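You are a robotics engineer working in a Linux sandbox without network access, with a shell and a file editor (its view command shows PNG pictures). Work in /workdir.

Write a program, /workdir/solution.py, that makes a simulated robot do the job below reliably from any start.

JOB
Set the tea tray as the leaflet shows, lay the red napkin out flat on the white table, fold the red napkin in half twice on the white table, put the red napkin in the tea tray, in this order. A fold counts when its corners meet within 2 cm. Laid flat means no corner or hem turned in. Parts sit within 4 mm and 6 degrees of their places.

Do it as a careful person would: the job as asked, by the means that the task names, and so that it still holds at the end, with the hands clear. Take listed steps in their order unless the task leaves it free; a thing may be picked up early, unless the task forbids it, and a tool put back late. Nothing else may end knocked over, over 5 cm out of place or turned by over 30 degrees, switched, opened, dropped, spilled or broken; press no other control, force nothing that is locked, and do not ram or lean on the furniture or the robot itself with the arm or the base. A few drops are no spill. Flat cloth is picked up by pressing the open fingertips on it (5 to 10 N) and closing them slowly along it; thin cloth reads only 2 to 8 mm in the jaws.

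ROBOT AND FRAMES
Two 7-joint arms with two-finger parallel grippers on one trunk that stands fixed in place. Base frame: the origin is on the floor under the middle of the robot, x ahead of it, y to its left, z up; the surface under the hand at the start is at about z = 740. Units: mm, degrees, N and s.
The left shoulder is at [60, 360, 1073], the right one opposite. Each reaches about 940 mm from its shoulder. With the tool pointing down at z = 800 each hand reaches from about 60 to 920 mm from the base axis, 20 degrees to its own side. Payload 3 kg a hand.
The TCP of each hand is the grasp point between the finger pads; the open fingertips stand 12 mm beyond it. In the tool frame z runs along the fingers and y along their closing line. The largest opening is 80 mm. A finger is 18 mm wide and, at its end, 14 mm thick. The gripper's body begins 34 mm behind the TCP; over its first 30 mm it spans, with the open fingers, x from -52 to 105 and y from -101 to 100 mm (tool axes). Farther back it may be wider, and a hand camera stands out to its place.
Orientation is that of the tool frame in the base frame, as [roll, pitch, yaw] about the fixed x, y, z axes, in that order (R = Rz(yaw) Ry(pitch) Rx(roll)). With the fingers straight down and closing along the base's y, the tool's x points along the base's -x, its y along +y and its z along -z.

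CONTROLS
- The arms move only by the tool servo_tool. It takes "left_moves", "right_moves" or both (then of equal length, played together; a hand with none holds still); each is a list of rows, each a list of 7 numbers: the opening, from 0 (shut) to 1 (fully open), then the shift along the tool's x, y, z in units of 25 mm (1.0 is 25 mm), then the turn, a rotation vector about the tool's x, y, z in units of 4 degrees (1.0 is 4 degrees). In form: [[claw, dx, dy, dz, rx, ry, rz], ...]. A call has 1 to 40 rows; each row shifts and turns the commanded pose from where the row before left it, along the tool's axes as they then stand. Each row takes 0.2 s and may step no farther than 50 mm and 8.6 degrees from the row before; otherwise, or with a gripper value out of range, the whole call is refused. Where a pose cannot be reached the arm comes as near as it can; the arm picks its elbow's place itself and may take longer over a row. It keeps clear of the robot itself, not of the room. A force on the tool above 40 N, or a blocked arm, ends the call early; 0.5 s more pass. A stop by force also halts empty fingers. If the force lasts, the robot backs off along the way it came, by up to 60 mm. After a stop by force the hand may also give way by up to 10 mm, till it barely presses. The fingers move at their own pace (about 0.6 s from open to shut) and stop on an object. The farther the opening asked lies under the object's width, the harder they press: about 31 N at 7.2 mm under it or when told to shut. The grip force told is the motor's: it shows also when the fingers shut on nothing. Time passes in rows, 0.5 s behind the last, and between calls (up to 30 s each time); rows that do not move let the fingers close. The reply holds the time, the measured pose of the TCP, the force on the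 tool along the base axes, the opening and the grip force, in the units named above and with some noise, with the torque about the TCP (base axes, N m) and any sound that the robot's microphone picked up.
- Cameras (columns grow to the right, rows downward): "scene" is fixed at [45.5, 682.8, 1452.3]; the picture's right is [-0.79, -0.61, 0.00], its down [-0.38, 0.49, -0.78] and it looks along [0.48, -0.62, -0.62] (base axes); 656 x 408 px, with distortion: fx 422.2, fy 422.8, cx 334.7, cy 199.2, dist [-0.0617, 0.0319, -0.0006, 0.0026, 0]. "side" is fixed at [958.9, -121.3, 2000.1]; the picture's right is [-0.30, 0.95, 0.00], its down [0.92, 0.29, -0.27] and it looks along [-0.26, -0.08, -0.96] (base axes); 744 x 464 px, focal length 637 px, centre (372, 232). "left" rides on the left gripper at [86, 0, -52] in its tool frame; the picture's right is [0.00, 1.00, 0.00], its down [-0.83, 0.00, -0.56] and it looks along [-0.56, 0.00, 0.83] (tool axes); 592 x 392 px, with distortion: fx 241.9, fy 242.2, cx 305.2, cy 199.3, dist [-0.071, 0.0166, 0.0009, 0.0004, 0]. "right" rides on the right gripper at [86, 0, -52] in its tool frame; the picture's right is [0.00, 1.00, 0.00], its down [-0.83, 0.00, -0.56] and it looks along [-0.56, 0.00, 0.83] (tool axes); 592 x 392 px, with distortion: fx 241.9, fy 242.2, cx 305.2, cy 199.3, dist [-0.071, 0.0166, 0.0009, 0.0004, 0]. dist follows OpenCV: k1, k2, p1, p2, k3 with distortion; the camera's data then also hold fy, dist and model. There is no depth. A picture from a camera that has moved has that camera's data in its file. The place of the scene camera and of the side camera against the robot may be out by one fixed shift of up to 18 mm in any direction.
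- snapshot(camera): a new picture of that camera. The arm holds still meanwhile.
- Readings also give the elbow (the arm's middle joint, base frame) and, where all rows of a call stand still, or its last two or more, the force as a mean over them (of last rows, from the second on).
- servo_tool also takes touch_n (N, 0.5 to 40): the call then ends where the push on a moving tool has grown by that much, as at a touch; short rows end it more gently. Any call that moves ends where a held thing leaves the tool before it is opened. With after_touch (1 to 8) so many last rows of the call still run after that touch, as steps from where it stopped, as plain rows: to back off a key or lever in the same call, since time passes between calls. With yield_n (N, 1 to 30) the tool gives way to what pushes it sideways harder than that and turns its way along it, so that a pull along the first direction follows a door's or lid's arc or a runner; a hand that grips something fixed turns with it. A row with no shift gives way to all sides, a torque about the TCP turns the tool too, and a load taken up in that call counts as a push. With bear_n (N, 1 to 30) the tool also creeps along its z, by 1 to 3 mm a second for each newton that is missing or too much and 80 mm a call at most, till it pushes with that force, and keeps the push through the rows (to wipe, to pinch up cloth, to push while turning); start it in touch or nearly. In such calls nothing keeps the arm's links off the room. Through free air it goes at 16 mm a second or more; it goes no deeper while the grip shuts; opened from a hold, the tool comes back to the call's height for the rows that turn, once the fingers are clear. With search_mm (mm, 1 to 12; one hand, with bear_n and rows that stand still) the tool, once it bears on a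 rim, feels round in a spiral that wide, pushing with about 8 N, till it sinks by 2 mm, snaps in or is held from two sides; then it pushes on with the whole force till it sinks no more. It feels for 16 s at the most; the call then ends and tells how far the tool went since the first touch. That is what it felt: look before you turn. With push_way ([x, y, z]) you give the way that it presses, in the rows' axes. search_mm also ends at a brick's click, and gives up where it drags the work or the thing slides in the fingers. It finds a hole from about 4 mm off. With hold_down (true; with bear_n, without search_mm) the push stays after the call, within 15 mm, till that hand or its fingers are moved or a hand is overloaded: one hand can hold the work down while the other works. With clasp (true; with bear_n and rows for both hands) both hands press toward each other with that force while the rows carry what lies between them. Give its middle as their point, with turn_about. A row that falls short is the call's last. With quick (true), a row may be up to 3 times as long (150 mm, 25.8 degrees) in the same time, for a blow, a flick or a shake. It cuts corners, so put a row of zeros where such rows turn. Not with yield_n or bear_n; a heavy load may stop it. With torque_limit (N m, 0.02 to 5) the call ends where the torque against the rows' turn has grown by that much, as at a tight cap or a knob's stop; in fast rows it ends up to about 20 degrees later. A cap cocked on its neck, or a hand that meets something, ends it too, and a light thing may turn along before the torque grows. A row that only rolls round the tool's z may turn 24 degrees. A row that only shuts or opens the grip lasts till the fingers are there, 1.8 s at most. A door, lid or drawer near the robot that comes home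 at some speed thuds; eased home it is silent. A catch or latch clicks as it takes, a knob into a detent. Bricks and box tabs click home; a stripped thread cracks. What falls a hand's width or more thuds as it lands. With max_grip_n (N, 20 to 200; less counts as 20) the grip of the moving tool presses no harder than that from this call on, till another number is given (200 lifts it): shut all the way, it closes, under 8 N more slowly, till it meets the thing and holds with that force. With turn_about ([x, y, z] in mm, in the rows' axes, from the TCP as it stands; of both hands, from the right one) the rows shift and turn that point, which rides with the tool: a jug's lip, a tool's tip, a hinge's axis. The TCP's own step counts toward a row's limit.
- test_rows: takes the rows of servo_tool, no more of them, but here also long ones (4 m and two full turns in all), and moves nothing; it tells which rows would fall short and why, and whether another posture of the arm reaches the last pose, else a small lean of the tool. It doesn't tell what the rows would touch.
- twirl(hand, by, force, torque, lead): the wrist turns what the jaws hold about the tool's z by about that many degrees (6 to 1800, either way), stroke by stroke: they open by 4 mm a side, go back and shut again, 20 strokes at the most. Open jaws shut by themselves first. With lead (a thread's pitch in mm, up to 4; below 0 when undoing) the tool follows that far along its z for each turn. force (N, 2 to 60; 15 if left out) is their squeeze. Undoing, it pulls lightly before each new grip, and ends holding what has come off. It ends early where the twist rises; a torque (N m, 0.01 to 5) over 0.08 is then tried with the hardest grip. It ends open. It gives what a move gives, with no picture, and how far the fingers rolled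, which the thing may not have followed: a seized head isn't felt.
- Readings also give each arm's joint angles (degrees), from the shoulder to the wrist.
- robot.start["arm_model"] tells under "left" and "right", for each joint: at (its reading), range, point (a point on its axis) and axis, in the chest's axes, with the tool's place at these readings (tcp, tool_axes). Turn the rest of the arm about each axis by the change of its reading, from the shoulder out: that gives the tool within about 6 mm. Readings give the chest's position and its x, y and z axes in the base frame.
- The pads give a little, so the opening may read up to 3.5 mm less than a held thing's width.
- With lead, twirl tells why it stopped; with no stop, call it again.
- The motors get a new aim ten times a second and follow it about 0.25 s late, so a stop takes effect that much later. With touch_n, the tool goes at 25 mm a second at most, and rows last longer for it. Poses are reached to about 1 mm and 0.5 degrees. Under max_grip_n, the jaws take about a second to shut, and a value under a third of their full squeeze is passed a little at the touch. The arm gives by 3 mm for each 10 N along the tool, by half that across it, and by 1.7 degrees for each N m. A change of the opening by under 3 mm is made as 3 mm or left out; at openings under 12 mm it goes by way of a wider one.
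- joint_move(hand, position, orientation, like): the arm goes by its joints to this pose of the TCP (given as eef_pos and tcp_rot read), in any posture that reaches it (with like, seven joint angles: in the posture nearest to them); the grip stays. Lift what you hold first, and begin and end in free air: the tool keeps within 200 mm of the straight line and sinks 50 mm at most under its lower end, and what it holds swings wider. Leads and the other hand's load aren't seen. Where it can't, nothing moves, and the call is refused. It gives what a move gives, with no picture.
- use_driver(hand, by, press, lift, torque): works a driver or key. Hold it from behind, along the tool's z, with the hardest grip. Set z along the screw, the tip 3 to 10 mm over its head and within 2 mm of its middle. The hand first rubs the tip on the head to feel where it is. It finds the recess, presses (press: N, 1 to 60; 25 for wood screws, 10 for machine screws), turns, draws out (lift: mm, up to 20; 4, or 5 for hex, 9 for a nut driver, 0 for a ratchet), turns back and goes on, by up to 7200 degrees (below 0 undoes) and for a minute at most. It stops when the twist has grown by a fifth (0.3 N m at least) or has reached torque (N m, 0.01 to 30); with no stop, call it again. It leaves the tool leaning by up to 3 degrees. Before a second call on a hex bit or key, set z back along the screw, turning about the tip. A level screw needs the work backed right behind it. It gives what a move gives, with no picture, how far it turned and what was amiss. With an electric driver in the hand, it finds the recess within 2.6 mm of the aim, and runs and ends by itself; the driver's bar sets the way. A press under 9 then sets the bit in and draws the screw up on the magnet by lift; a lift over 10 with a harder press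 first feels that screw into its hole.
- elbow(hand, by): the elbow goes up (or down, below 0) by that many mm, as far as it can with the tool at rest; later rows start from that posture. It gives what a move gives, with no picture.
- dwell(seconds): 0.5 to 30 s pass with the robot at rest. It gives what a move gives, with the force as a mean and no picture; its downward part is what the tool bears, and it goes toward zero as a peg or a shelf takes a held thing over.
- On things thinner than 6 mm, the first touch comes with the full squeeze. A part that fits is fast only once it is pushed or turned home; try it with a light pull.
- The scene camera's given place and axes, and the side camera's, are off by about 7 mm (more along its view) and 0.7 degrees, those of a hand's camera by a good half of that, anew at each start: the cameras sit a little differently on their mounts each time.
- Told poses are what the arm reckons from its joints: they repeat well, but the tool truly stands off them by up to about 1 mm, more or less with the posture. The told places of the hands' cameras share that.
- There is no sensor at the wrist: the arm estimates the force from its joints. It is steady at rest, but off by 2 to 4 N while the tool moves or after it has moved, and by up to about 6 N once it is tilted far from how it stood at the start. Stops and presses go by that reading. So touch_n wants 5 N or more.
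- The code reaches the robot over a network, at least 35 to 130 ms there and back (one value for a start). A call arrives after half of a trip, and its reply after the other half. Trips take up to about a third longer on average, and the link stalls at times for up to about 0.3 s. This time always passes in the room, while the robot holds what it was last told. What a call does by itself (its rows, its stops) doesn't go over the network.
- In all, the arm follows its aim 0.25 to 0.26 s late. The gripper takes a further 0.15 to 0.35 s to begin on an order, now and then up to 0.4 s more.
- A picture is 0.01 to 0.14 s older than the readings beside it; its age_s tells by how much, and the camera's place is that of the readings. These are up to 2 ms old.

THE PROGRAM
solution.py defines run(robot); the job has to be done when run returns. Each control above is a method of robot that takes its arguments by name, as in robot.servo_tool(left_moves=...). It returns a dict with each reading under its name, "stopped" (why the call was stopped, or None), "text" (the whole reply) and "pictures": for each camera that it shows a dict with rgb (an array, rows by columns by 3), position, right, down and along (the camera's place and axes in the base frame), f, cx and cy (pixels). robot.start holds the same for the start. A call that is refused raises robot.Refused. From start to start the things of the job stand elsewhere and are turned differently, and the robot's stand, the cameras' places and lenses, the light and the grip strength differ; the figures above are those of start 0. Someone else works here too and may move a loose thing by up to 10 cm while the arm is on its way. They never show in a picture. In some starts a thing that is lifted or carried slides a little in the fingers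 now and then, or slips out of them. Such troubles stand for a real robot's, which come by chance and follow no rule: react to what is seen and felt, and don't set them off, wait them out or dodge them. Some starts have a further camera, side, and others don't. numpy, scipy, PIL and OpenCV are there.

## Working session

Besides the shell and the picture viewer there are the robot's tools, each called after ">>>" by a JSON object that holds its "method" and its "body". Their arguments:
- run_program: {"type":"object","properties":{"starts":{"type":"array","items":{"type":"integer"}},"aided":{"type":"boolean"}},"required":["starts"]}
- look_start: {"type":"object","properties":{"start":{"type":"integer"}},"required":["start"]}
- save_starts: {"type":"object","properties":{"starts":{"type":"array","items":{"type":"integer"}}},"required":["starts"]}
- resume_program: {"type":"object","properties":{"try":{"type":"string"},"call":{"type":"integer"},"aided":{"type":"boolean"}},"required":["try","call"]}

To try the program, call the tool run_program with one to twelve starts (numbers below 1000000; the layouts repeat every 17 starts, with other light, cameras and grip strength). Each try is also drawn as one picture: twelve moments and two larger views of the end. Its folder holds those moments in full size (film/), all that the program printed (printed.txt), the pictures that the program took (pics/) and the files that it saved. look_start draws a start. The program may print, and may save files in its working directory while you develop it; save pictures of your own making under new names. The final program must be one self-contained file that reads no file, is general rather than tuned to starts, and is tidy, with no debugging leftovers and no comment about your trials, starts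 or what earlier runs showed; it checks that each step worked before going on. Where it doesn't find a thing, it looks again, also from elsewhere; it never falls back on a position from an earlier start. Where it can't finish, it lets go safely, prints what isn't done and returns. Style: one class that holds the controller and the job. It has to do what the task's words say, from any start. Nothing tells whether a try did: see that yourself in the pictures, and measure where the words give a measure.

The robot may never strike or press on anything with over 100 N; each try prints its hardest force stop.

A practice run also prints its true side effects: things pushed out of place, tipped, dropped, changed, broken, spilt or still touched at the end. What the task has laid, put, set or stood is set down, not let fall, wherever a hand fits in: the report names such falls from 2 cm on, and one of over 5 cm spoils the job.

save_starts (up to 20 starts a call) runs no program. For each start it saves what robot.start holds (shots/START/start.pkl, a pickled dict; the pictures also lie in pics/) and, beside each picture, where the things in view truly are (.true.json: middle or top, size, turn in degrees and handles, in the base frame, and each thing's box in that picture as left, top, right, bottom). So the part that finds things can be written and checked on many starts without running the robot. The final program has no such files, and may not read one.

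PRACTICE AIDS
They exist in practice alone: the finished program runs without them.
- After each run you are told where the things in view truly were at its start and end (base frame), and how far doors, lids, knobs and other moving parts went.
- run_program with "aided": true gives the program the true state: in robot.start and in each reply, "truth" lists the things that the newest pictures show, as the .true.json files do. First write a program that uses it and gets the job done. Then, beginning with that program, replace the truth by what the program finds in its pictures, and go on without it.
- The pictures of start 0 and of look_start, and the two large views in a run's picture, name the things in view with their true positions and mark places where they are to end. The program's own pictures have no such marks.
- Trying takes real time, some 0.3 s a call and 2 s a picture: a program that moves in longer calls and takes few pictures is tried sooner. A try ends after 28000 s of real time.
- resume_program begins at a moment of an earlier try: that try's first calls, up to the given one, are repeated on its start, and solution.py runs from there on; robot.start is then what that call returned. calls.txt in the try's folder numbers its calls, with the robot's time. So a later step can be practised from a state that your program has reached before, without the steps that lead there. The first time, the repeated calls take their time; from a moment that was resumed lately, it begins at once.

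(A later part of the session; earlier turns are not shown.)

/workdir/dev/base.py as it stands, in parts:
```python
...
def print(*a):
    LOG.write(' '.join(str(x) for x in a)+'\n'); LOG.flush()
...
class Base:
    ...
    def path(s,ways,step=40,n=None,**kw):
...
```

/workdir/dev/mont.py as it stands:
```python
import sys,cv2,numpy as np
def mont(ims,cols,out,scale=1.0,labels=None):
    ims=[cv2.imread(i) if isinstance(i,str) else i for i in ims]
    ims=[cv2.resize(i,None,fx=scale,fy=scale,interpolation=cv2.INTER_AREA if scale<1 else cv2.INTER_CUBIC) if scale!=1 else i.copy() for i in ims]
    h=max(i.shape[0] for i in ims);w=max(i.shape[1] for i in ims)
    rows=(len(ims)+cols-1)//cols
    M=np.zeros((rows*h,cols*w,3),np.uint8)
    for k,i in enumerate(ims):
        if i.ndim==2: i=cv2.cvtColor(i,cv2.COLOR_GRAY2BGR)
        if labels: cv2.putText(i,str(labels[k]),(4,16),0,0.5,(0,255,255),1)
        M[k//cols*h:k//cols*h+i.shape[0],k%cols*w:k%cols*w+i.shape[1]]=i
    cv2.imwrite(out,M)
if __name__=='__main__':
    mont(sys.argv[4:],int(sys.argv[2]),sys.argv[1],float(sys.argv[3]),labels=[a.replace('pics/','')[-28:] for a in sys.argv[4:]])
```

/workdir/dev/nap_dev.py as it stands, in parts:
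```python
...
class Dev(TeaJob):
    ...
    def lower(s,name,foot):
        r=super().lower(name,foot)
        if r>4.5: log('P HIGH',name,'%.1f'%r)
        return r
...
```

```bash
cd /workdir; ls runs/077_start208 runs/077_start208/pics | head -60; sed -n 25,60p runs/077_start208/calls.txt | cut -c1-250
```

```text
runs/077_start208:
calls.txt
film
film.png
pics
printed.txt
solution.py

runs/077_start208/pics:
000_left.json
000_left.png
000_right.json
000_right.png
000_scene.json
000_scene.png
000_side.json
000_side.png
005_right.json
005_right.png
007_right.json
007_right.png
010_right.json
010_right.png
012_right.json
012_right.png
015_right.json
015_right.png
017_right.json
017_right.png
020_right.json
020_right.png
023_right.json
023_right.png
031_right.json
031_right.png
036_right.json
036_right.png
039_right.json
039_right.png
048_right.json
048_right.png
050_right.json
050_right.png
053_right.json
053_right.png
055_right.json
055_right.png
058_right.json
058_right.png
060_right.json
060_right.png
063_right.json
063_right.png
065_right.json
065_right.png
068_right.json
068_right.png
070_right.json
070_right.png
073_right.json
25 47.0 s servo_tool
26 49.5 s servo_tool
27 52.5 s servo_tool
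28 52.5 s snapshot
29 55.5 s servo_tool
30 55.5 s snapshot
31 56.9 s servo_tool
32 58.7 s servo_tool
33 60.9 s servo_tool
34 62.6 s servo_tool
35 65.5 s servo_tool
36 67.0 s servo_tool
37 67.0 s snapshot
38 69.5 s servo_tool
39 69.5 s snapshot
40 72.8 s servo_tool
41 72.8 s snapshot
42 76.6 s servo_tool
43 76.7 s snapshot
44 80.3 s servo_tool
45 80.5 s snapshot
46 84.6 s servo_tool
47 84.6 s snapshot
48 87.3 s servo_tool
49 87.3 s snapshot
50 90.7 s servo_tool
51 90.7 s snapshot
52 94.5 s servo_tool
53 94.5 s snapshot
54 98.0 s servo_tool
55 98.0 s snapshot
56 102.1 s servo_tool
57 102.1 s snapshot
58 104.7 s servo_tool
59 104.8 s snapshot
60 108.1 s servo_tool
```

View /workdir/runs/077_start208/film.png

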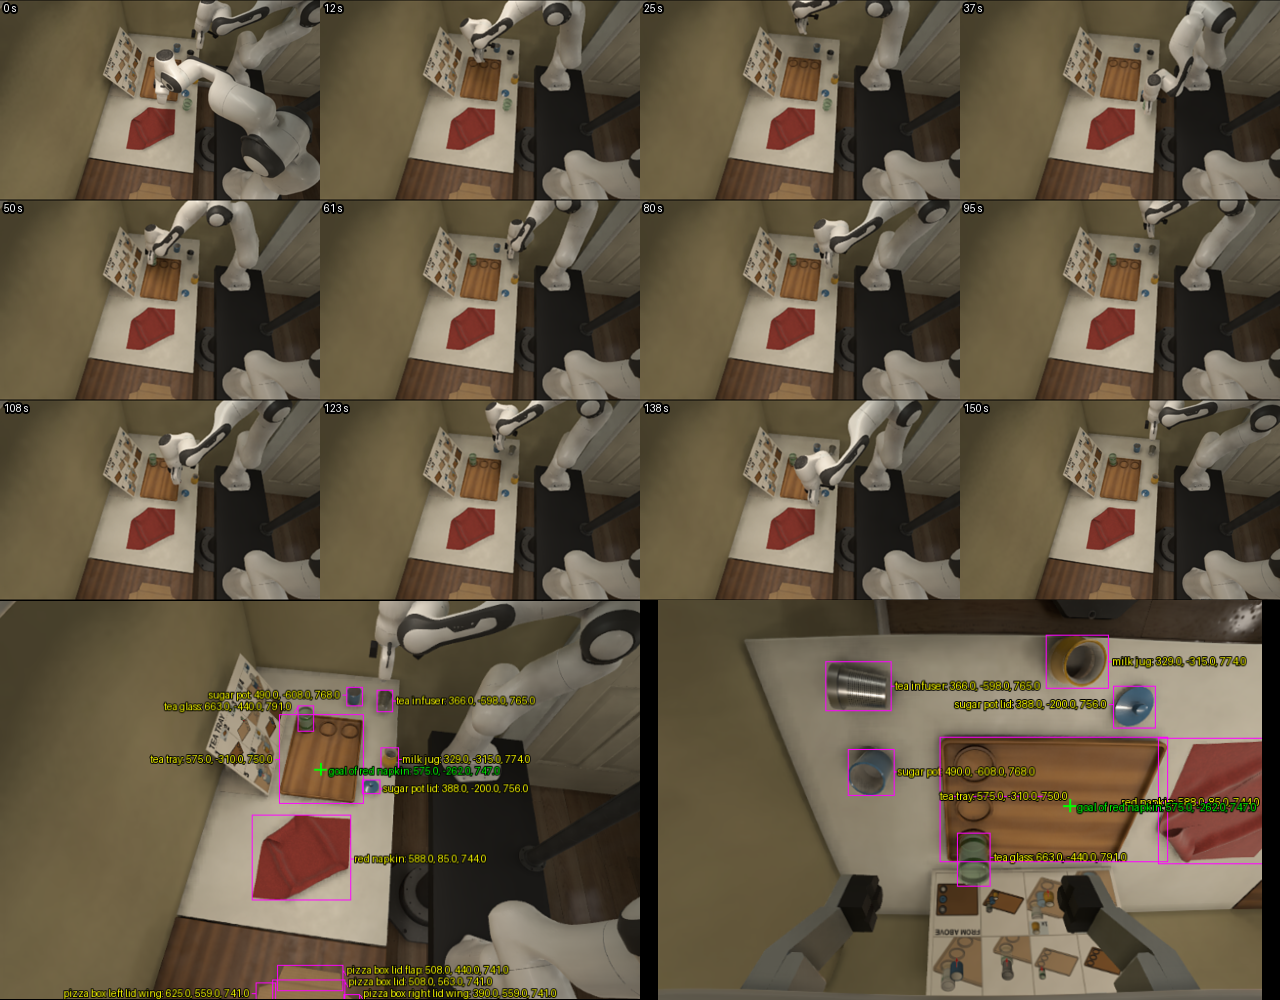

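```bash
cd /workdir; cat > dev/pp.py <<'E'
"""pp.py run_start cols scale first:last|i,j [crop]  - pictures of a plain run, by position in the pics folder"""
import sys,glob,cv2,numpy as np
sys.path.insert(0,'/workdir/dev')
from mont import mont
ims=[];lab=[]
for a in sys.argv[1].split(','):
    r,s=a.split('_'); F=sorted(f for f in glob.glob(f'/workdir/runs/{int(r):03d}_*start{s}/pics/*.png') if not f.split('/')[-1].startswith('000'))
    F.sort(key=lambda f:int(f.split('/')[-1].split('_')[0]))
    for i in [i%len(F) for p in sys.argv[4].split(',') for i in (range(*map(int,p.split(':'))) if ':' in p else [int(p)])]:
        im=cv2.imread(F[i])
        if len(sys.argv)>5: x0,x1,y0,y1=map(int,sys.argv[5].split(',')); im=im[y0:y1,x0:x1].copy()
        ims.append(np.clip(im*(220/np.percentile(im,99)),0,255).astype(np.uint8)); lab.append(f'{s}:{i} '+F[i].split('/')[-1][:-4])
mont(ims,int(sys.argv[2]),'/workdir/v/a.png',float(sys.argv[3]),lab)
E
python dev/pp.py 77_215 5 0.65 -20:0
```

```text
(no output)
```

View /workdir/v/a.png

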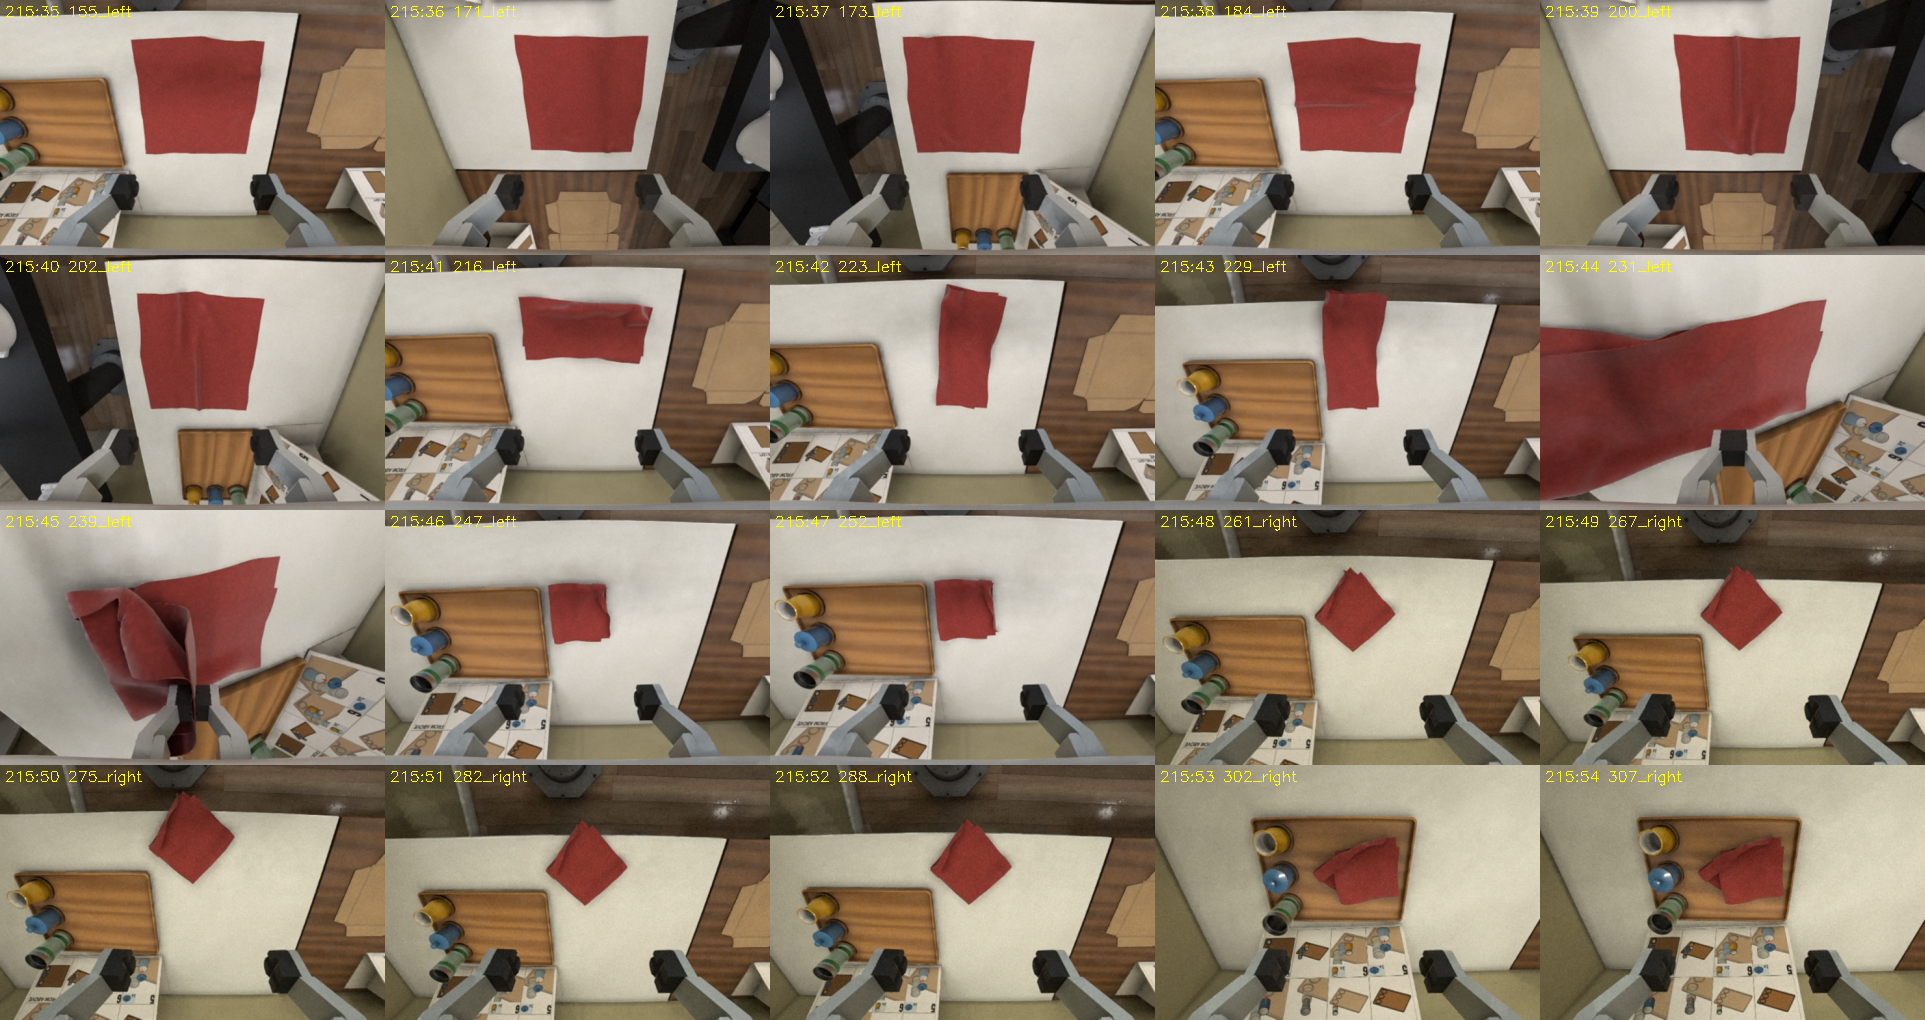

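```bash
cd /workdir; python dev/pp.py 77_215 4 1.6 38,39,41,42,43,47,52,54 160,460,20,260; cp v/a.png v/b.png; python dev/pp.py 77_211 4 1.6 -19:-3 160,460,20,260;  grep -c . runs/077_start215/calls.txt; awk '$4=="snapshot"{printf "%s ",$1}' runs/077_start215/calls.txt; echo;  awk '$4=="snapshot"{printf "%s ",$1}' runs/077_start211/calls.txt
```

```text
265
4 6 8 10 12 14 16 18 24 28 30 36 40 42 48 52 54 60 64 66 68 74 78 82 84 86 88 90 96 100 104 108 112 116 120 126 140 142 151 165 167 179 185 191 193 200 207 212 220 226 233 239 245 258 263 
4 6 8 10 12 14 16 18 24 28 30 36 40 42 48 52 54 60 64 66 72 76 80 82 84 86 88 94 98 102 106 110 116 120 124 128 134 140 154 156 168 176 182 184 193 200 205 211 217 232 237 239 241 243 
```

View /workdir/v/b.png

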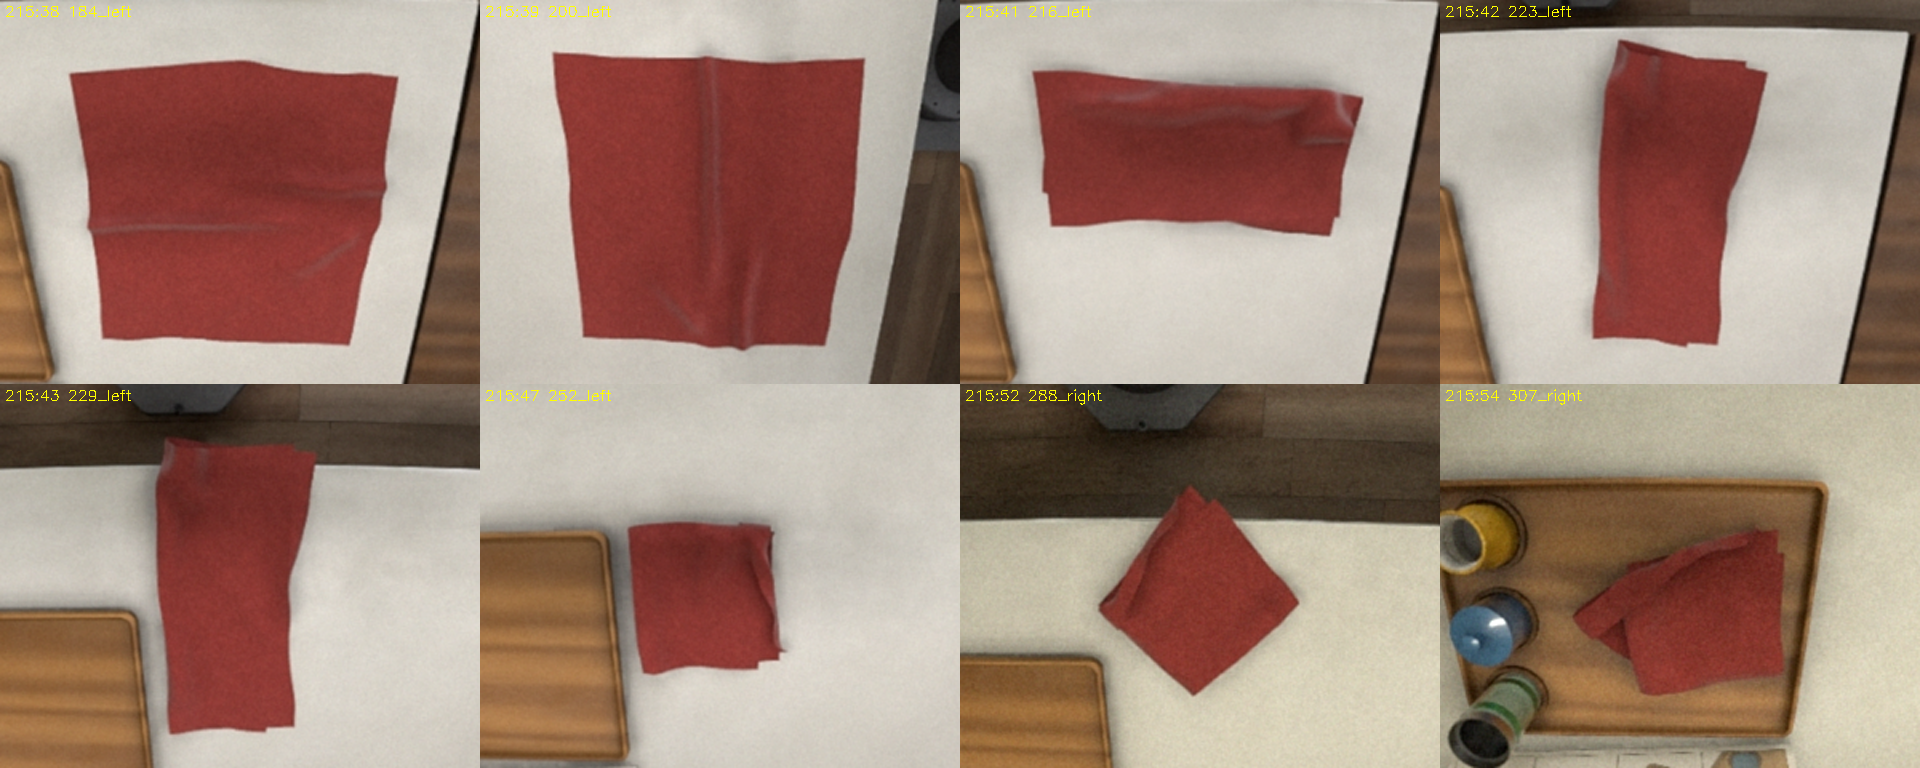

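View /workdir/v/a.png

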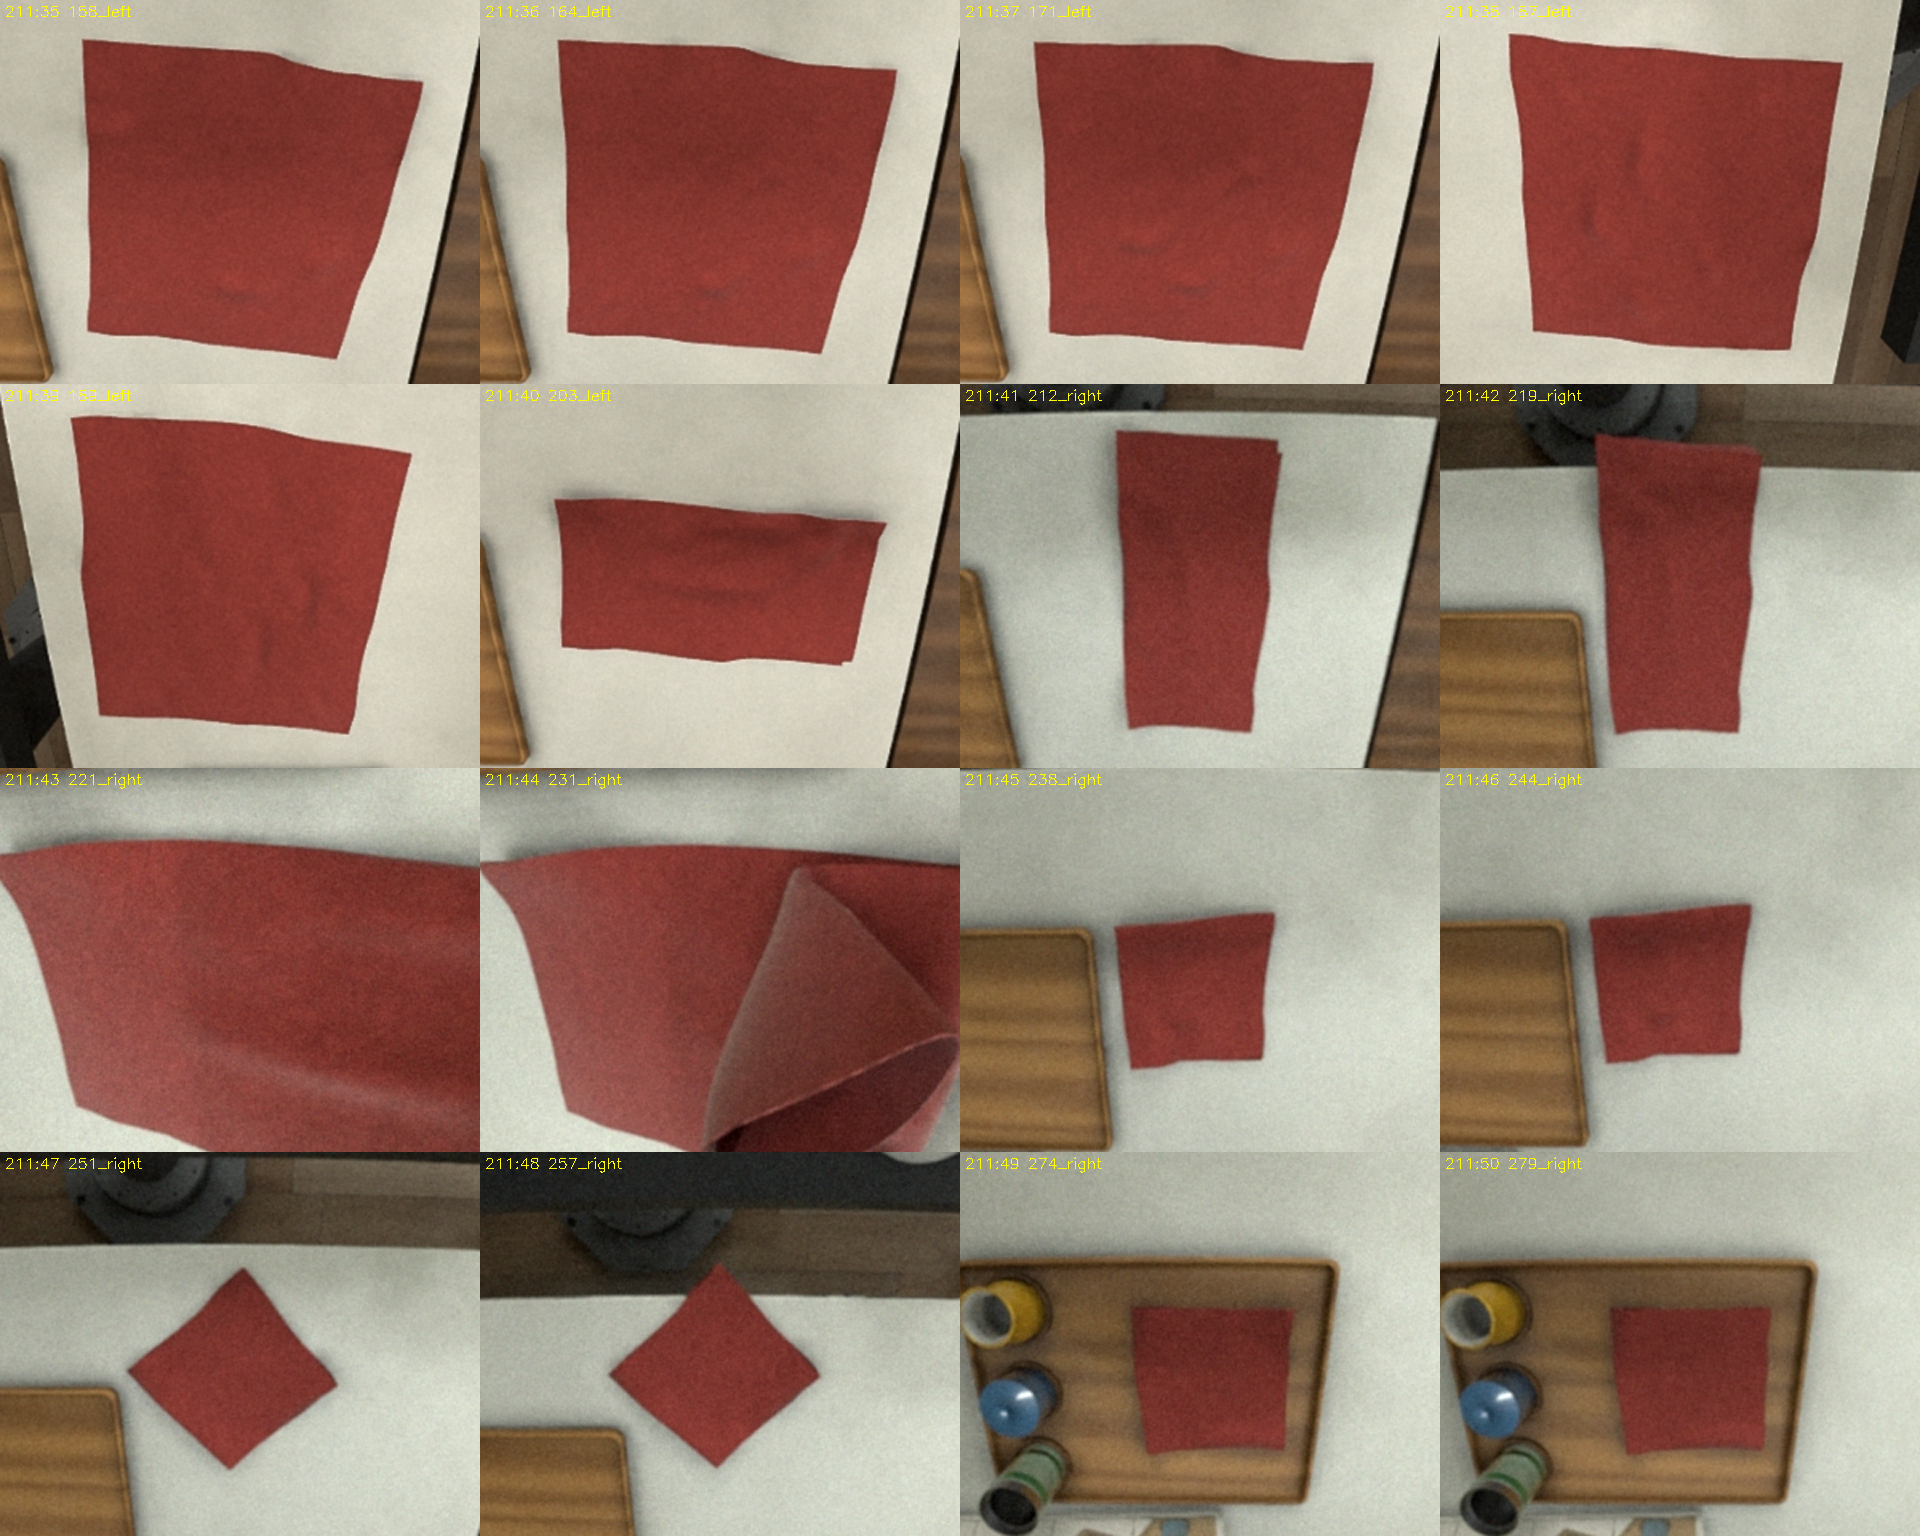

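```bash
cd /workdir; sed -n 140,180p runs/077_start215/calls.txt | tr '\n' ';'; echo; sed -n 154,170p runs/077_start211/calls.txt | tr '\n' ';'; head -3 runs/077_start211/calls.txt; cp solution.py /tmp/clean_v1.py; cp solution.py dev/clean_v1.py; cat > solution.py <<'E'
import numpy as np
def run(robot):
    s=robot.start
    print({k:s[k] for k in s if k.endswith(('opening','eef_pos','force'))},s.get('stopped'),[l for l in s['text'].split('\n') if 'sound' in l.lower() or 'thud' in l])
    for c in ('scene','left'):
        for x in robot.snapshot(camera=c).get('truth') or []:
            if x['name']=='red napkin': print(c,x['own_corners'])
E
```

```text
140 262.3 s snapshot;141 267.9 s servo_tool;142 267.9 s snapshot;143 270.5 s servo_tool;144 274.6 s servo_tool;145 275.5 s servo_tool;146 281.7 s servo_tool;147 284.6 s servo_tool;148 286.7 s servo_tool;149 289.6 s joint_move;150 293.1 s servo_tool;151 293.1 s snapshot;152 295.7 s servo_tool;153 297.9 s servo_tool;154 299.2 s servo_tool;155 301.9 s servo_tool;156 304.1 s servo_tool;157 305.4 s servo_tool;158 308.2 s servo_tool;159 310.3 s servo_tool;160 311.6 s servo_tool;161 314.4 s servo_tool;162 316.6 s servo_tool;163 317.9 s servo_tool;164 321.4 s servo_tool;165 321.5 s snapshot;166 327.1 s servo_tool;167 327.1 s snapshot;168 329.7 s servo_tool;169 334.4 s servo_tool;170 335.2 s servo_tool;171 341.4 s servo_tool;172 343.3 s servo_tool;173 346.9 s servo_tool;174 351.2 s servo_tool;175 353.6 s servo_tool;176 355.7 s servo_tool;177 358.2 s joint_move;178 361.5 s servo_tool;179 361.6 s snapshot;180 364.2 s servo_tool;
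154 292.1 s snapshot;155 297.7 s servo_tool;156 297.8 s snapshot;157 300.4 s servo_tool;158 304.5 s servo_tool;159 305.4 s servo_tool;160 310.3 s servo_tool;161 312.2 s servo_tool;162 316.4 s servo_tool;163 320.8 s servo_tool;164 323.1 s servo_tool;165 325.5 s servo_tool;166 327.9 s joint_move;167 331.3 s servo_tool;168 331.3 s snapshot;169 332.3 s servo_tool;170 335.2 s joint_move;1 1.0 s servo_tool
2 2.6 s joint_move
3 4.1 s servo_tool
```

>>> {"method": "resume_program", "body": {"try": "077_start211", "call": 168, "aided": true}}

```text
start 211: the program ran to its end; ended at 331 s after 2 calls; force stops 0; side effects: none; picture: runs/078_start211/film.png
truly, at the start (base frame, mm): tea glass middle [322.0, 116.0, 784.0], turned -125.0 degrees; tea infuser middle [422.0, -413.0, 776.0], turned 170.0 degrees; sugar pot middle [342.0, -216.0, 768.0], turned 89.0 degrees; sugar pot lid middle [290.0, 19.0, 756.0], turned -133.0 degrees; milk jug middle [325.0, -80.0, 774.0], turned 97.0 degrees; red napkin middle [442.0, 328.0, 744.0], its own corners [[479.0, 292.0, 741.0], [579.0, 487.0, 741.0], [405.0, 302.0, 741.0], [301.0, 179.0, 741.0]], 70% lying open; white table top [575.0, -17.0, 740.0], turned 90.0 degrees; tea tray top [525.0, -62.0, 747.0], turned -90.0 degrees; tea tray middle [525.0, -110.0, 750.0], turned -90.0 degrees; leaflet middle [782.0, -232.0, 873.0], turned -88.0 degrees; pizza box lid flap middle [458.0, 640.0, 741.0], turned to 0.0 degrees (shut 90.0, open 0.0)
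truly, at the end (base frame, mm): tea glass middle [612.0, -238.0, 791.0], turned -125.0 degrees; tea infuser middle [613.0, -238.0, 811.0], turned 170.0 degrees; sugar pot middle [525.0, -239.0, 775.0], turned -1.0 degrees; sugar pot lid middle [524.0, -238.0, 811.0], turned -88.0 degrees; milk jug middle [438.0, -239.0, 781.0], turned 97.0 degrees; red napkin middle [448.0, 305.0, 742.0], its own corners [[511.0, 137.0, 742.0], [533.0, 448.0, 742.0], [529.0, 459.0, 741.0], [505.0, 145.0, 741.0]], 51% lying open; white table top [575.0, -17.0, 740.0], turned 90.0 degrees; tea tray top [525.0, -62.0, 747.0], turned -90.0 degrees
truly, parts that move: pizza box lid flap turns from 90 (shut) to 0 (open) degrees: 0 at the start, 0 to 0 on the way, 0 at the end; pizza box right lid wing turns from 90 (shut) to 0 (open) degrees: 0 at the start, 0 to 0 on the way, 0 at the end; pizza box lid turns from 90 (shut) to 0 (open) degrees: 0 at the start, 0 to 0 on the way, 0 at the end; pizza box left lid wing turns from 90 (shut) to 0 (open) degrees: 0 at the start, 0 to 0 on the way, 0 at the end; pizza box back wall turns from 90 (shut) to 0 (open) degrees: -0 at the start, -0 to -0 on the way, -0 at the end; pizza box right back ear turns from 90 (shut) to 0 (open) degrees: 0 at the start, 0 to 0 on the way, 0 at the end; pizza box left back ear turns from 90 (shut) to 0 (open) degrees: 0 at the start, 0 to 0 on the way, 0 at the end
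{'left_eef_pos': [433.5, 300.0, 1074.7], 'left_contact_force': [2.1, -1.5, 0.7], 'left_opening': 80.0, 'left_finger_force': 0.0, 'right_eef_pos': [399.9, -450.2, 1070.0], 'right_contact_force': [0.6, 0.3, 0.7], 'right_opening': 80.0, 'right_finger_force': 0.1} None []
scene [[511.0, 137.0, 742.0], [533.0, 448.0, 742.0], [529.0, 459.0, 741.0], [505.0, 145.0, 741.0]]
left [[511.0, 137.0, 742.0], [533.0, 448.0, 742.0], [529.0, 459.0, 741.0], [505.0, 145.0, 741.0]]
```

>>> {"method": "resume_program", "body": {"try": "077_start215", "call": 146, "aided": true}}

```text
start 215: the program ran to its end; ended at 282 s after 2 calls; force stops 0; side effects: red napkin is still touched; picture: runs/079_start215/film.png
truly, at the start (base frame, mm): tea glass middle [480.0, 73.0, 784.0], turned 149.0 degrees; tea infuser middle [482.0, -365.0, 776.0], turned 76.0 degrees; sugar pot middle [462.0, -239.0, 768.0], turned 86.0 degrees; sugar pot lid middle [483.0, -22.0, 756.0], turned 60.0 degrees; milk jug middle [468.0, -133.0, 774.0], turned -178.0 degrees; red napkin middle [622.0, 289.0, 744.0], its own corners [[662.0, 258.0, 741.0], [736.0, 464.0, 741.0], [589.0, 257.0, 741.0], [503.0, 120.0, 741.0]], 71% lying open; white table top [725.0, -67.0, 740.0], turned 90.0 degrees; tea tray top [675.0, -112.0, 747.0], turned -90.0 degrees; tea tray middle [675.0, -160.0, 750.0], turned -90.0 degrees; leaflet middle [934.0, -174.0, 873.0], turned -87.0 degrees
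truly, at the end (base frame, mm): tea glass middle [762.0, -289.0, 791.0], turned 149.0 degrees; tea infuser middle [762.0, -289.0, 811.0], turned 76.0 degrees; sugar pot middle [674.0, -289.0, 775.0], turned 56.0 degrees; sugar pot lid middle [673.0, -289.0, 811.0], turned 149.0 degrees; milk jug middle [590.0, -290.0, 781.0], turned -178.0 degrees; red napkin middle [611.0, 253.0, 742.0], its own corners [[749.0, 90.0, 741.0], [752.0, 403.0, 741.0], [474.0, 413.0, 741.0], [475.0, 97.0, 741.0]], 88% lying open; white table top [725.0, -67.0, 740.0], turned 90.0 degrees; tea tray top [675.0, -112.0, 747.0], turned -90.0 degrees; pizza box lid flap middle [608.0, 590.0, 741.0], turned to 0.0 degrees (shut 90.0, open 0.0); tea tray middle [675.0, -160.0, 750.0], turned -90.0 degrees; leaflet middle [934.0, -174.0, 873.0], turned -87.0 degrees
truly, parts that move: pizza box right lid wing turns from 90 (shut) to 0 (open) degrees: 0 at the start, 0 to 0 on the way, 0 at the end; pizza box lid flap turns from 90 (shut) to 0 (open) degrees: 0 at the start, 0 to 0 on the way, 0 at the end; pizza box lid turns from 90 (shut) to 0 (open) degrees: 0 at the start, 0 to 0 on the way, 0 at the end; pizza box back wall turns from 90 (shut) to 0 (open) degrees: -0 at the start, -0 to -0 on the way, -0 at the end; pizza box left lid wing turns from 90 (shut) to 0 (open) degrees: 0 at the start, 0 to 0 on the way, 0 at the end; pizza box left back ear turns from 90 (shut) to 0 (open) degrees: 0 at the start, 0 to 0 on the way, 0 at the end
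{'left_eef_pos': [617.9, 399.2, 753.5], 'left_contact_force': [-0.9, -1.1, 6.3], 'left_mean force': [-0.25, -0.57, 6.36], 'left_opening': 1.6, 'left_finger_force': 27.2, 'right_eef_pos': [614.9, 109.3, 753.7], 'right_contact_force': [-0.5, 0.6, 6.6], 'right_mean force': [-0.86, 0.26, 5.96], 'right_opening': 2.0, 'right_finger_force': 31.4} None []
scene [[749.0, 90.0, 741.0], [752.0, 403.0, 741.0], [474.0, 413.0, 741.0], [475.0, 97.0, 741.0]]
left [[749.0, 90.0, 741.0], [752.0, 403.0, 741.0], [474.0, 413.0, 741.0], [475.0, 97.0, 741.0]]
```

>>> {"method": "resume_program", "body": {"try": "077_start208", "call": 35, "aided": true}}

```text
start 208: the program ran to its end; ended at 66 s after 2 calls; force stops 0; side effects: none; picture: runs/080_start208/film.png
truly, at the start (base frame, mm): tea glass middle [372.0, -89.0, 784.0], turned 69.0 degrees; tea infuser middle [379.0, -534.0, 776.0], turned -179.0 degrees; sugar pot middle [490.0, -608.0, 768.0], turned -135.0 degrees; sugar pot lid middle [388.0, -200.0, 756.0], turned 163.0 degrees; milk jug middle [329.0, -315.0, 774.0], turned 27.0 degrees; red napkin middle [588.0, 85.0, 744.0], its own corners [[623.0, 48.0, 741.0], [724.0, 243.0, 741.0], [551.0, 58.0, 741.0], [447.0, -65.0, 741.0]], 70% lying open; white table top [625.0, -217.0, 740.0], turned 90.0 degrees; tea tray top [575.0, -262.0, 747.0], turned -90.0 degrees; tea tray middle [575.0, -310.0, 750.0], turned -90.0 degrees
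truly, at the end (base frame, mm): tea glass middle [663.0, -440.0, 791.0], turned 70.0 degrees; tea infuser middle [366.0, -598.0, 765.0], turned 172.0 degrees; sugar pot middle [490.0, -608.0, 768.0], turned -135.0 degrees; sugar pot lid middle [388.0, -200.0, 756.0], turned 163.0 degrees; milk jug middle [329.0, -315.0, 774.0], turned 27.0 degrees; red napkin middle [588.0, 85.0, 744.0], its own corners [[623.0, 48.0, 741.0], [724.0, 243.0, 741.0], [551.0, 58.0, 741.0], [447.0, -65.0, 741.0]], 70% lying open; white table top [625.0, -217.0, 740.0], turned 90.0 degrees; tea tray top [575.0, -262.0, 747.0], turned -90.0 degrees; pizza box right back ear middle [381.0, 690.0, 741.0], turned to 0.0 degrees (shut 90.0, open 0.0); tea tray middle [575.0, -310.0, 750.0], turned -90.0 degrees; pizza box right lid wing middle [390.0, 559.0, 741.0], turned to 0.0 degrees (shut 90.0, open 0.0); pizza box back wall middle [508.0, 690.0, 741.0], turned to -0.0 degrees (shut 90.0, open 0.0); pizza box lid middle [508.0, 563.0, 741.0], turned to 0.0 degrees (shut 90.0, open 0.0); pizza box right side middle [381.0, 822.0, 741.0], turned to 0.0 degrees (shut 90.0, open 0.0); pizza box middle [508.0, 822.0, 741.0], turned -180.0 degrees; pizza box lid flap middle [508.0, 440.0, 741.0], turned to 0.0 degrees (shut 90.0, open 0.0)
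truly, parts that move: pizza box right lid wing turns from 90 (shut) to 0 (open) degrees: 0 at the start, 0 to 0 on the way, 0 at the end; pizza box lid turns from 90 (shut) to 0 (open) degrees: 0 at the start, 0 to 0 on the way, 0 at the end; pizza box lid flap turns from 90 (shut) to 0 (open) degrees: 0 at the start, 0 to 0 on the way, 0 at the end; pizza box left lid wing turns from 90 (shut) to 0 (open) degrees: 0 at the start, 0 to 0 on the way, 0 at the end; pizza box right back ear turns from 90 (shut) to 0 (open) degrees: 0 at the start, 0 to 0 on the way, 0 at the end; pizza box back wall turns from 90 (shut) to 0 (open) degrees: -0 at the start, -0 to -0 on the way, -0 at the end; pizza box right side turns from 90 (shut) to 0 (open) degrees: 0 at the start, 0 to 0 on the way, 0 at the end
{'left_eef_pos': [401.1, 647.6, 1070.1], 'left_contact_force': [0.7, 0.5, 0.1], 'left_mean force': [0.73, 0.31, 0.15], 'left_opening': 80.0, 'left_finger_force': 0.0, 'right_eef_pos': [377.9, -534.3, 900.3], 'right_contact_force': [0.4, -0.1, -2.3], 'right_mean force': [-0.1, 0.41, -1.72], 'right_opening': 80.0, 'right_finger_force': 0.1} None []
scene [[623.0, 48.0, 741.0], [724.0, 243.0, 741.0], [551.0, 58.0, 741.0], [447.0, -65.0, 741.0]]
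left [[623.0, 48.0, 741.0], [724.0, 243.0, 741.0], [551.0, 58.0, 741.0], [447.0, -65.0, 741.0]]
```

>>> {"method": "resume_program", "body": {"try": "077_start211", "call": 217, "aided": true}}

```text
start 211: the program ran to its end; ended at 430 s after 2 calls; force stops 0; side effects: none; picture: runs/081_start211/film.png
truly, at the start (base frame, mm): tea glass middle [322.0, 116.0, 784.0], turned -125.0 degrees; tea infuser middle [422.0, -413.0, 776.0], turned 170.0 degrees; sugar pot middle [342.0, -216.0, 768.0], turned 89.0 degrees; sugar pot lid middle [290.0, 19.0, 756.0], turned -133.0 degrees; milk jug middle [325.0, -80.0, 774.0], turned 97.0 degrees; red napkin middle [442.0, 328.0, 744.0], its own corners [[479.0, 292.0, 741.0], [579.0, 487.0, 741.0], [405.0, 302.0, 741.0], [301.0, 179.0, 741.0]], 70% lying open; white table top [575.0, -17.0, 740.0], turned 90.0 degrees; tea tray top [525.0, -62.0, 747.0], turned -90.0 degrees; tea tray middle [525.0, -110.0, 750.0], turned -90.0 degrees; leaflet middle [782.0, -232.0, 873.0], turned -88.0 degrees; pizza box lid flap middle [458.0, 640.0, 741.0], turned to 0.0 degrees (shut 90.0, open 0.0)
truly, at the end (base frame, mm): tea glass middle [612.0, -238.0, 791.0], turned -125.0 degrees; tea infuser middle [613.0, -238.0, 811.0], turned 170.0 degrees; sugar pot middle [525.0, -239.0, 775.0], turned -1.0 degrees; sugar pot lid middle [524.0, -238.0, 811.0], turned -88.0 degrees; milk jug middle [438.0, -239.0, 781.0], turned 97.0 degrees; red napkin middle [326.0, 177.0, 743.0], its own corners [[219.0, 179.0, 737.0], [219.0, 181.0, 738.0], [225.0, 177.0, 748.0], [227.0, 179.0, 738.0]], 27% lying open; white table top [575.0, -17.0, 740.0], turned 90.0 degrees; tea tray top [525.0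, -62.0, 747.0], turned -90.0 degrees; pizza box lid flap middle [458.0, 640.0, 741.0], turned to 0.0 degrees (shut 90.0, open 0.0); pizza box right lid wing middle [340.0, 759.0, 741.0], turned to 0.0 degrees (shut 90.0, open 0.0); pizza box lid middle [458.0, 763.0, 741.0], turned to 0.0 degrees (shut 90.0, open 0.0); pizza box left lid wing middle [575.0, 759.0, 741.0], turned to 0.0 degrees (shut 90.0, open 0.0); pizza box back wall middle [458.0, 890.0, 741.0], turned to -0.0 degrees (shut 90.0, open 0.0); pizza box right back ear middle [331.0, 890.0, 741.0], turned to 0.0 degrees (shut 90.0, open 0.0); pizza box left back ear middle [585.0, 890.0, 741.0], turned to 0.0 degrees (shut 90.0, open 0.0)
truly, parts that move: pizza box lid flap turns from 90 (shut) to 0 (open) degrees: 0 at the start, 0 to 0 on the way, 0 at the end; pizza box right lid wing turns from 90 (shut) to 0 (open) degrees: 0 at the start, 0 to 0 on the way, 0 at the end; pizza box lid turns from 90 (shut) to 0 (open) degrees: 0 at the start, 0 to 0 on the way, 0 at the end; pizza box left lid wing turns from 90 (shut) to 0 (open) degrees: 0 at the start, 0 to 0 on the way, 0 at the end; pizza box back wall turns from 90 (shut) to 0 (open) degrees: -0 at the start, -0 to -0 on the way, -0 at the end; pizza box right back ear turns from 90 (shut) to 0 (open) degrees: 0 at the start, 0 to 0 on the way, 0 at the end; pizza box left back ear turns from 90 (shut) to 0 (open) degrees: 0 at the start, 0 to 0 on the way, 0 at the end
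{'left_eef_pos': [400.2, 647.8, 1070.1], 'left_contact_force': [1.4, -1.8, -0.2], 'left_opening': 80.0, 'left_finger_force': 0.0, 'right_eef_pos': [304.9, 176.4, 1074.5], 'right_contact_force': [-0.1, 1.7, 0.2], 'right_opening': 80.0, 'right_finger_force': 0.1} None []
scene [[219.0, 179.0, 737.0], [219.0, 181.0, 738.0], [225.0, 177.0, 748.0], [227.0, 179.0, 738.0]]
left [[219.0, 179.0, 737.0], [219.0, 181.0, 738.0], [225.0, 177.0, 748.0], [227.0, 179.0, 738.0]]
```

>>> {"method": "resume_program", "body": {"try": "077_start208", "call": 34, "aided": true}}

```text
start 208: the program ran to its end; ended at 63 s after 2 calls; force stops 0; side effects: none; picture: runs/082_start208/film.png
truly, at the start (base frame, mm): tea glass middle [372.0, -89.0, 784.0], turned 69.0 degrees; tea infuser middle [379.0, -534.0, 776.0], turned -179.0 degrees; sugar pot middle [490.0, -608.0, 768.0], turned -135.0 degrees; sugar pot lid middle [388.0, -200.0, 756.0], turned 163.0 degrees; milk jug middle [329.0, -315.0, 774.0], turned 27.0 degrees; red napkin middle [588.0, 85.0, 744.0], its own corners [[623.0, 48.0, 741.0], [724.0, 243.0, 741.0], [551.0, 58.0, 741.0], [447.0, -65.0, 741.0]], 70% lying open; white table top [625.0, -217.0, 740.0], turned 90.0 degrees; tea tray top [575.0, -262.0, 747.0], turned -90.0 degrees; tea tray middle [575.0, -310.0, 750.0], turned -90.0 degrees
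truly, at the end (base frame, mm): tea glass middle [663.0, -440.0, 791.0], turned 70.0 degrees; tea infuser middle [366.0, -599.0, 766.0], turned 172.0 degrees; sugar pot middle [490.0, -608.0, 768.0], turned -135.0 degrees; sugar pot lid middle [388.0, -200.0, 756.0], turned 163.0 degrees; milk jug middle [329.0, -315.0, 774.0], turned 27.0 degrees; red napkin middle [588.0, 85.0, 744.0], its own corners [[623.0, 48.0, 741.0], [724.0, 243.0, 741.0], [551.0, 58.0, 741.0], [447.0, -65.0, 741.0]], 70% lying open; white table top [625.0, -217.0, 740.0], turned 90.0 degrees; tea tray top [575.0, -262.0, 747.0], turned -90.0 degrees; tea tray middle [575.0, -310.0, 750.0], turned -90.0 degrees; pizza box right back ear middle [381.0, 690.0, 741.0], turned to 0.0 degrees (shut 90.0, open 0.0); pizza box right lid wing middle [390.0, 559.0, 741.0], turned to 0.0 degrees (shut 90.0, open 0.0); pizza box back wall middle [508.0, 690.0, 741.0], turned to -0.0 degrees (shut 90.0, open 0.0); pizza box lid middle [508.0, 563.0, 741.0], turned to 0.0 degrees (shut 90.0, open 0.0); pizza box right side middle [381.0, 822.0, 741.0], turned to 0.0 degrees (shut 90.0, open 0.0); pizza box middle [508.0, 822.0, 741.0], turned -180.0 degrees; pizza box lid flap middle [508.0, 440.0, 741.0], turned to 0.0 degrees (shut 90.0, open 0.0)
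truly, parts that move: pizza box right lid wing turns from 90 (shut) to 0 (open) degrees: 0 at the start, 0 to 0 on the way, 0 at the end; pizza box lid turns from 90 (shut) to 0 (open) degrees: 0 at the start, 0 to 0 on the way, 0 at the end; pizza box lid flap turns from 90 (shut) to 0 (open) degrees: 0 at the start, 0 to 0 on the way, 0 at the end; pizza box left lid wing turns from 90 (shut) to 0 (open) degrees: 0 at the start, 0 to 0 on the way, 0 at the end; pizza box right back ear turns from 90 (shut) to 0 (open) degrees: 0 at the start, 0 to 0 on the way, 0 at the end; pizza box back wall turns from 90 (shut) to 0 (open) degrees: -0 at the start, -0 to -0 on the way, -0 at the end; pizza box right side turns from 90 (shut) to 0 (open) degrees: 0 at the start, 0 to 0 on the way, 0 at the end
{'left_eef_pos': [401.1, 647.6, 1070.1], 'left_contact_force': [0.7, 0.2, 0.6], 'left_opening': 80.0, 'left_finger_force': 0.1, 'right_eef_pos': [378.5, -534.3, 850.2], 'right_contact_force': [-0.3, 0.6, -0.5], 'right_opening': 45.6, 'right_finger_force': 0.0} stopped in row 4 (right hand): the held thing left the tool; the commanded pose is now the measured one []
scene [[623.0, 48.0, 741.0], [724.0, 243.0, 741.0], [551.0, 58.0, 741.0], [447.0, -65.0, 741.0]]
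left [[623.0, 48.0, 741.0], [724.0, 243.0, 741.0], [551.0, 58.0, 741.0], [447.0, -65.0, 741.0]]
```

```bash
cd /workdir; sed -n 216,234p runs/077_start211/calls.txt | tr '\n' ';'; sed -n 184,194p runs/077_start211/calls.txt | tr '\n' ';'
```

```text
216 430.2 s servo_tool;217 430.2 s snapshot;218 434.0 s servo_tool;219 434.1 s test_rows;220 434.1 s test_rows;221 434.1 s test_rows;222 440.0 s servo_tool;223 443.7 s servo_tool;224 452.2 s servo_tool;225 454.6 s servo_tool;226 461.2 s servo_tool;227 463.3 s servo_tool;228 465.3 s servo_tool;229 467.8 s servo_tool;230 469.0 s servo_tool;231 471.1 s servo_tool;232 471.2 s snapshot;233 473.6 s servo_tool;234 475.7 s servo_tool;184 365.3 s snapshot;185 367.9 s servo_tool;186 367.9 s test_rows;187 368.0 s test_rows;188 368.0 s test_rows;189 373.9 s servo_tool;190 377.5 s servo_tool;191 378.8 s servo_tool;192 382.2 s servo_tool;193 382.2 s snapshot;194 384.6 s servo_tool;
```

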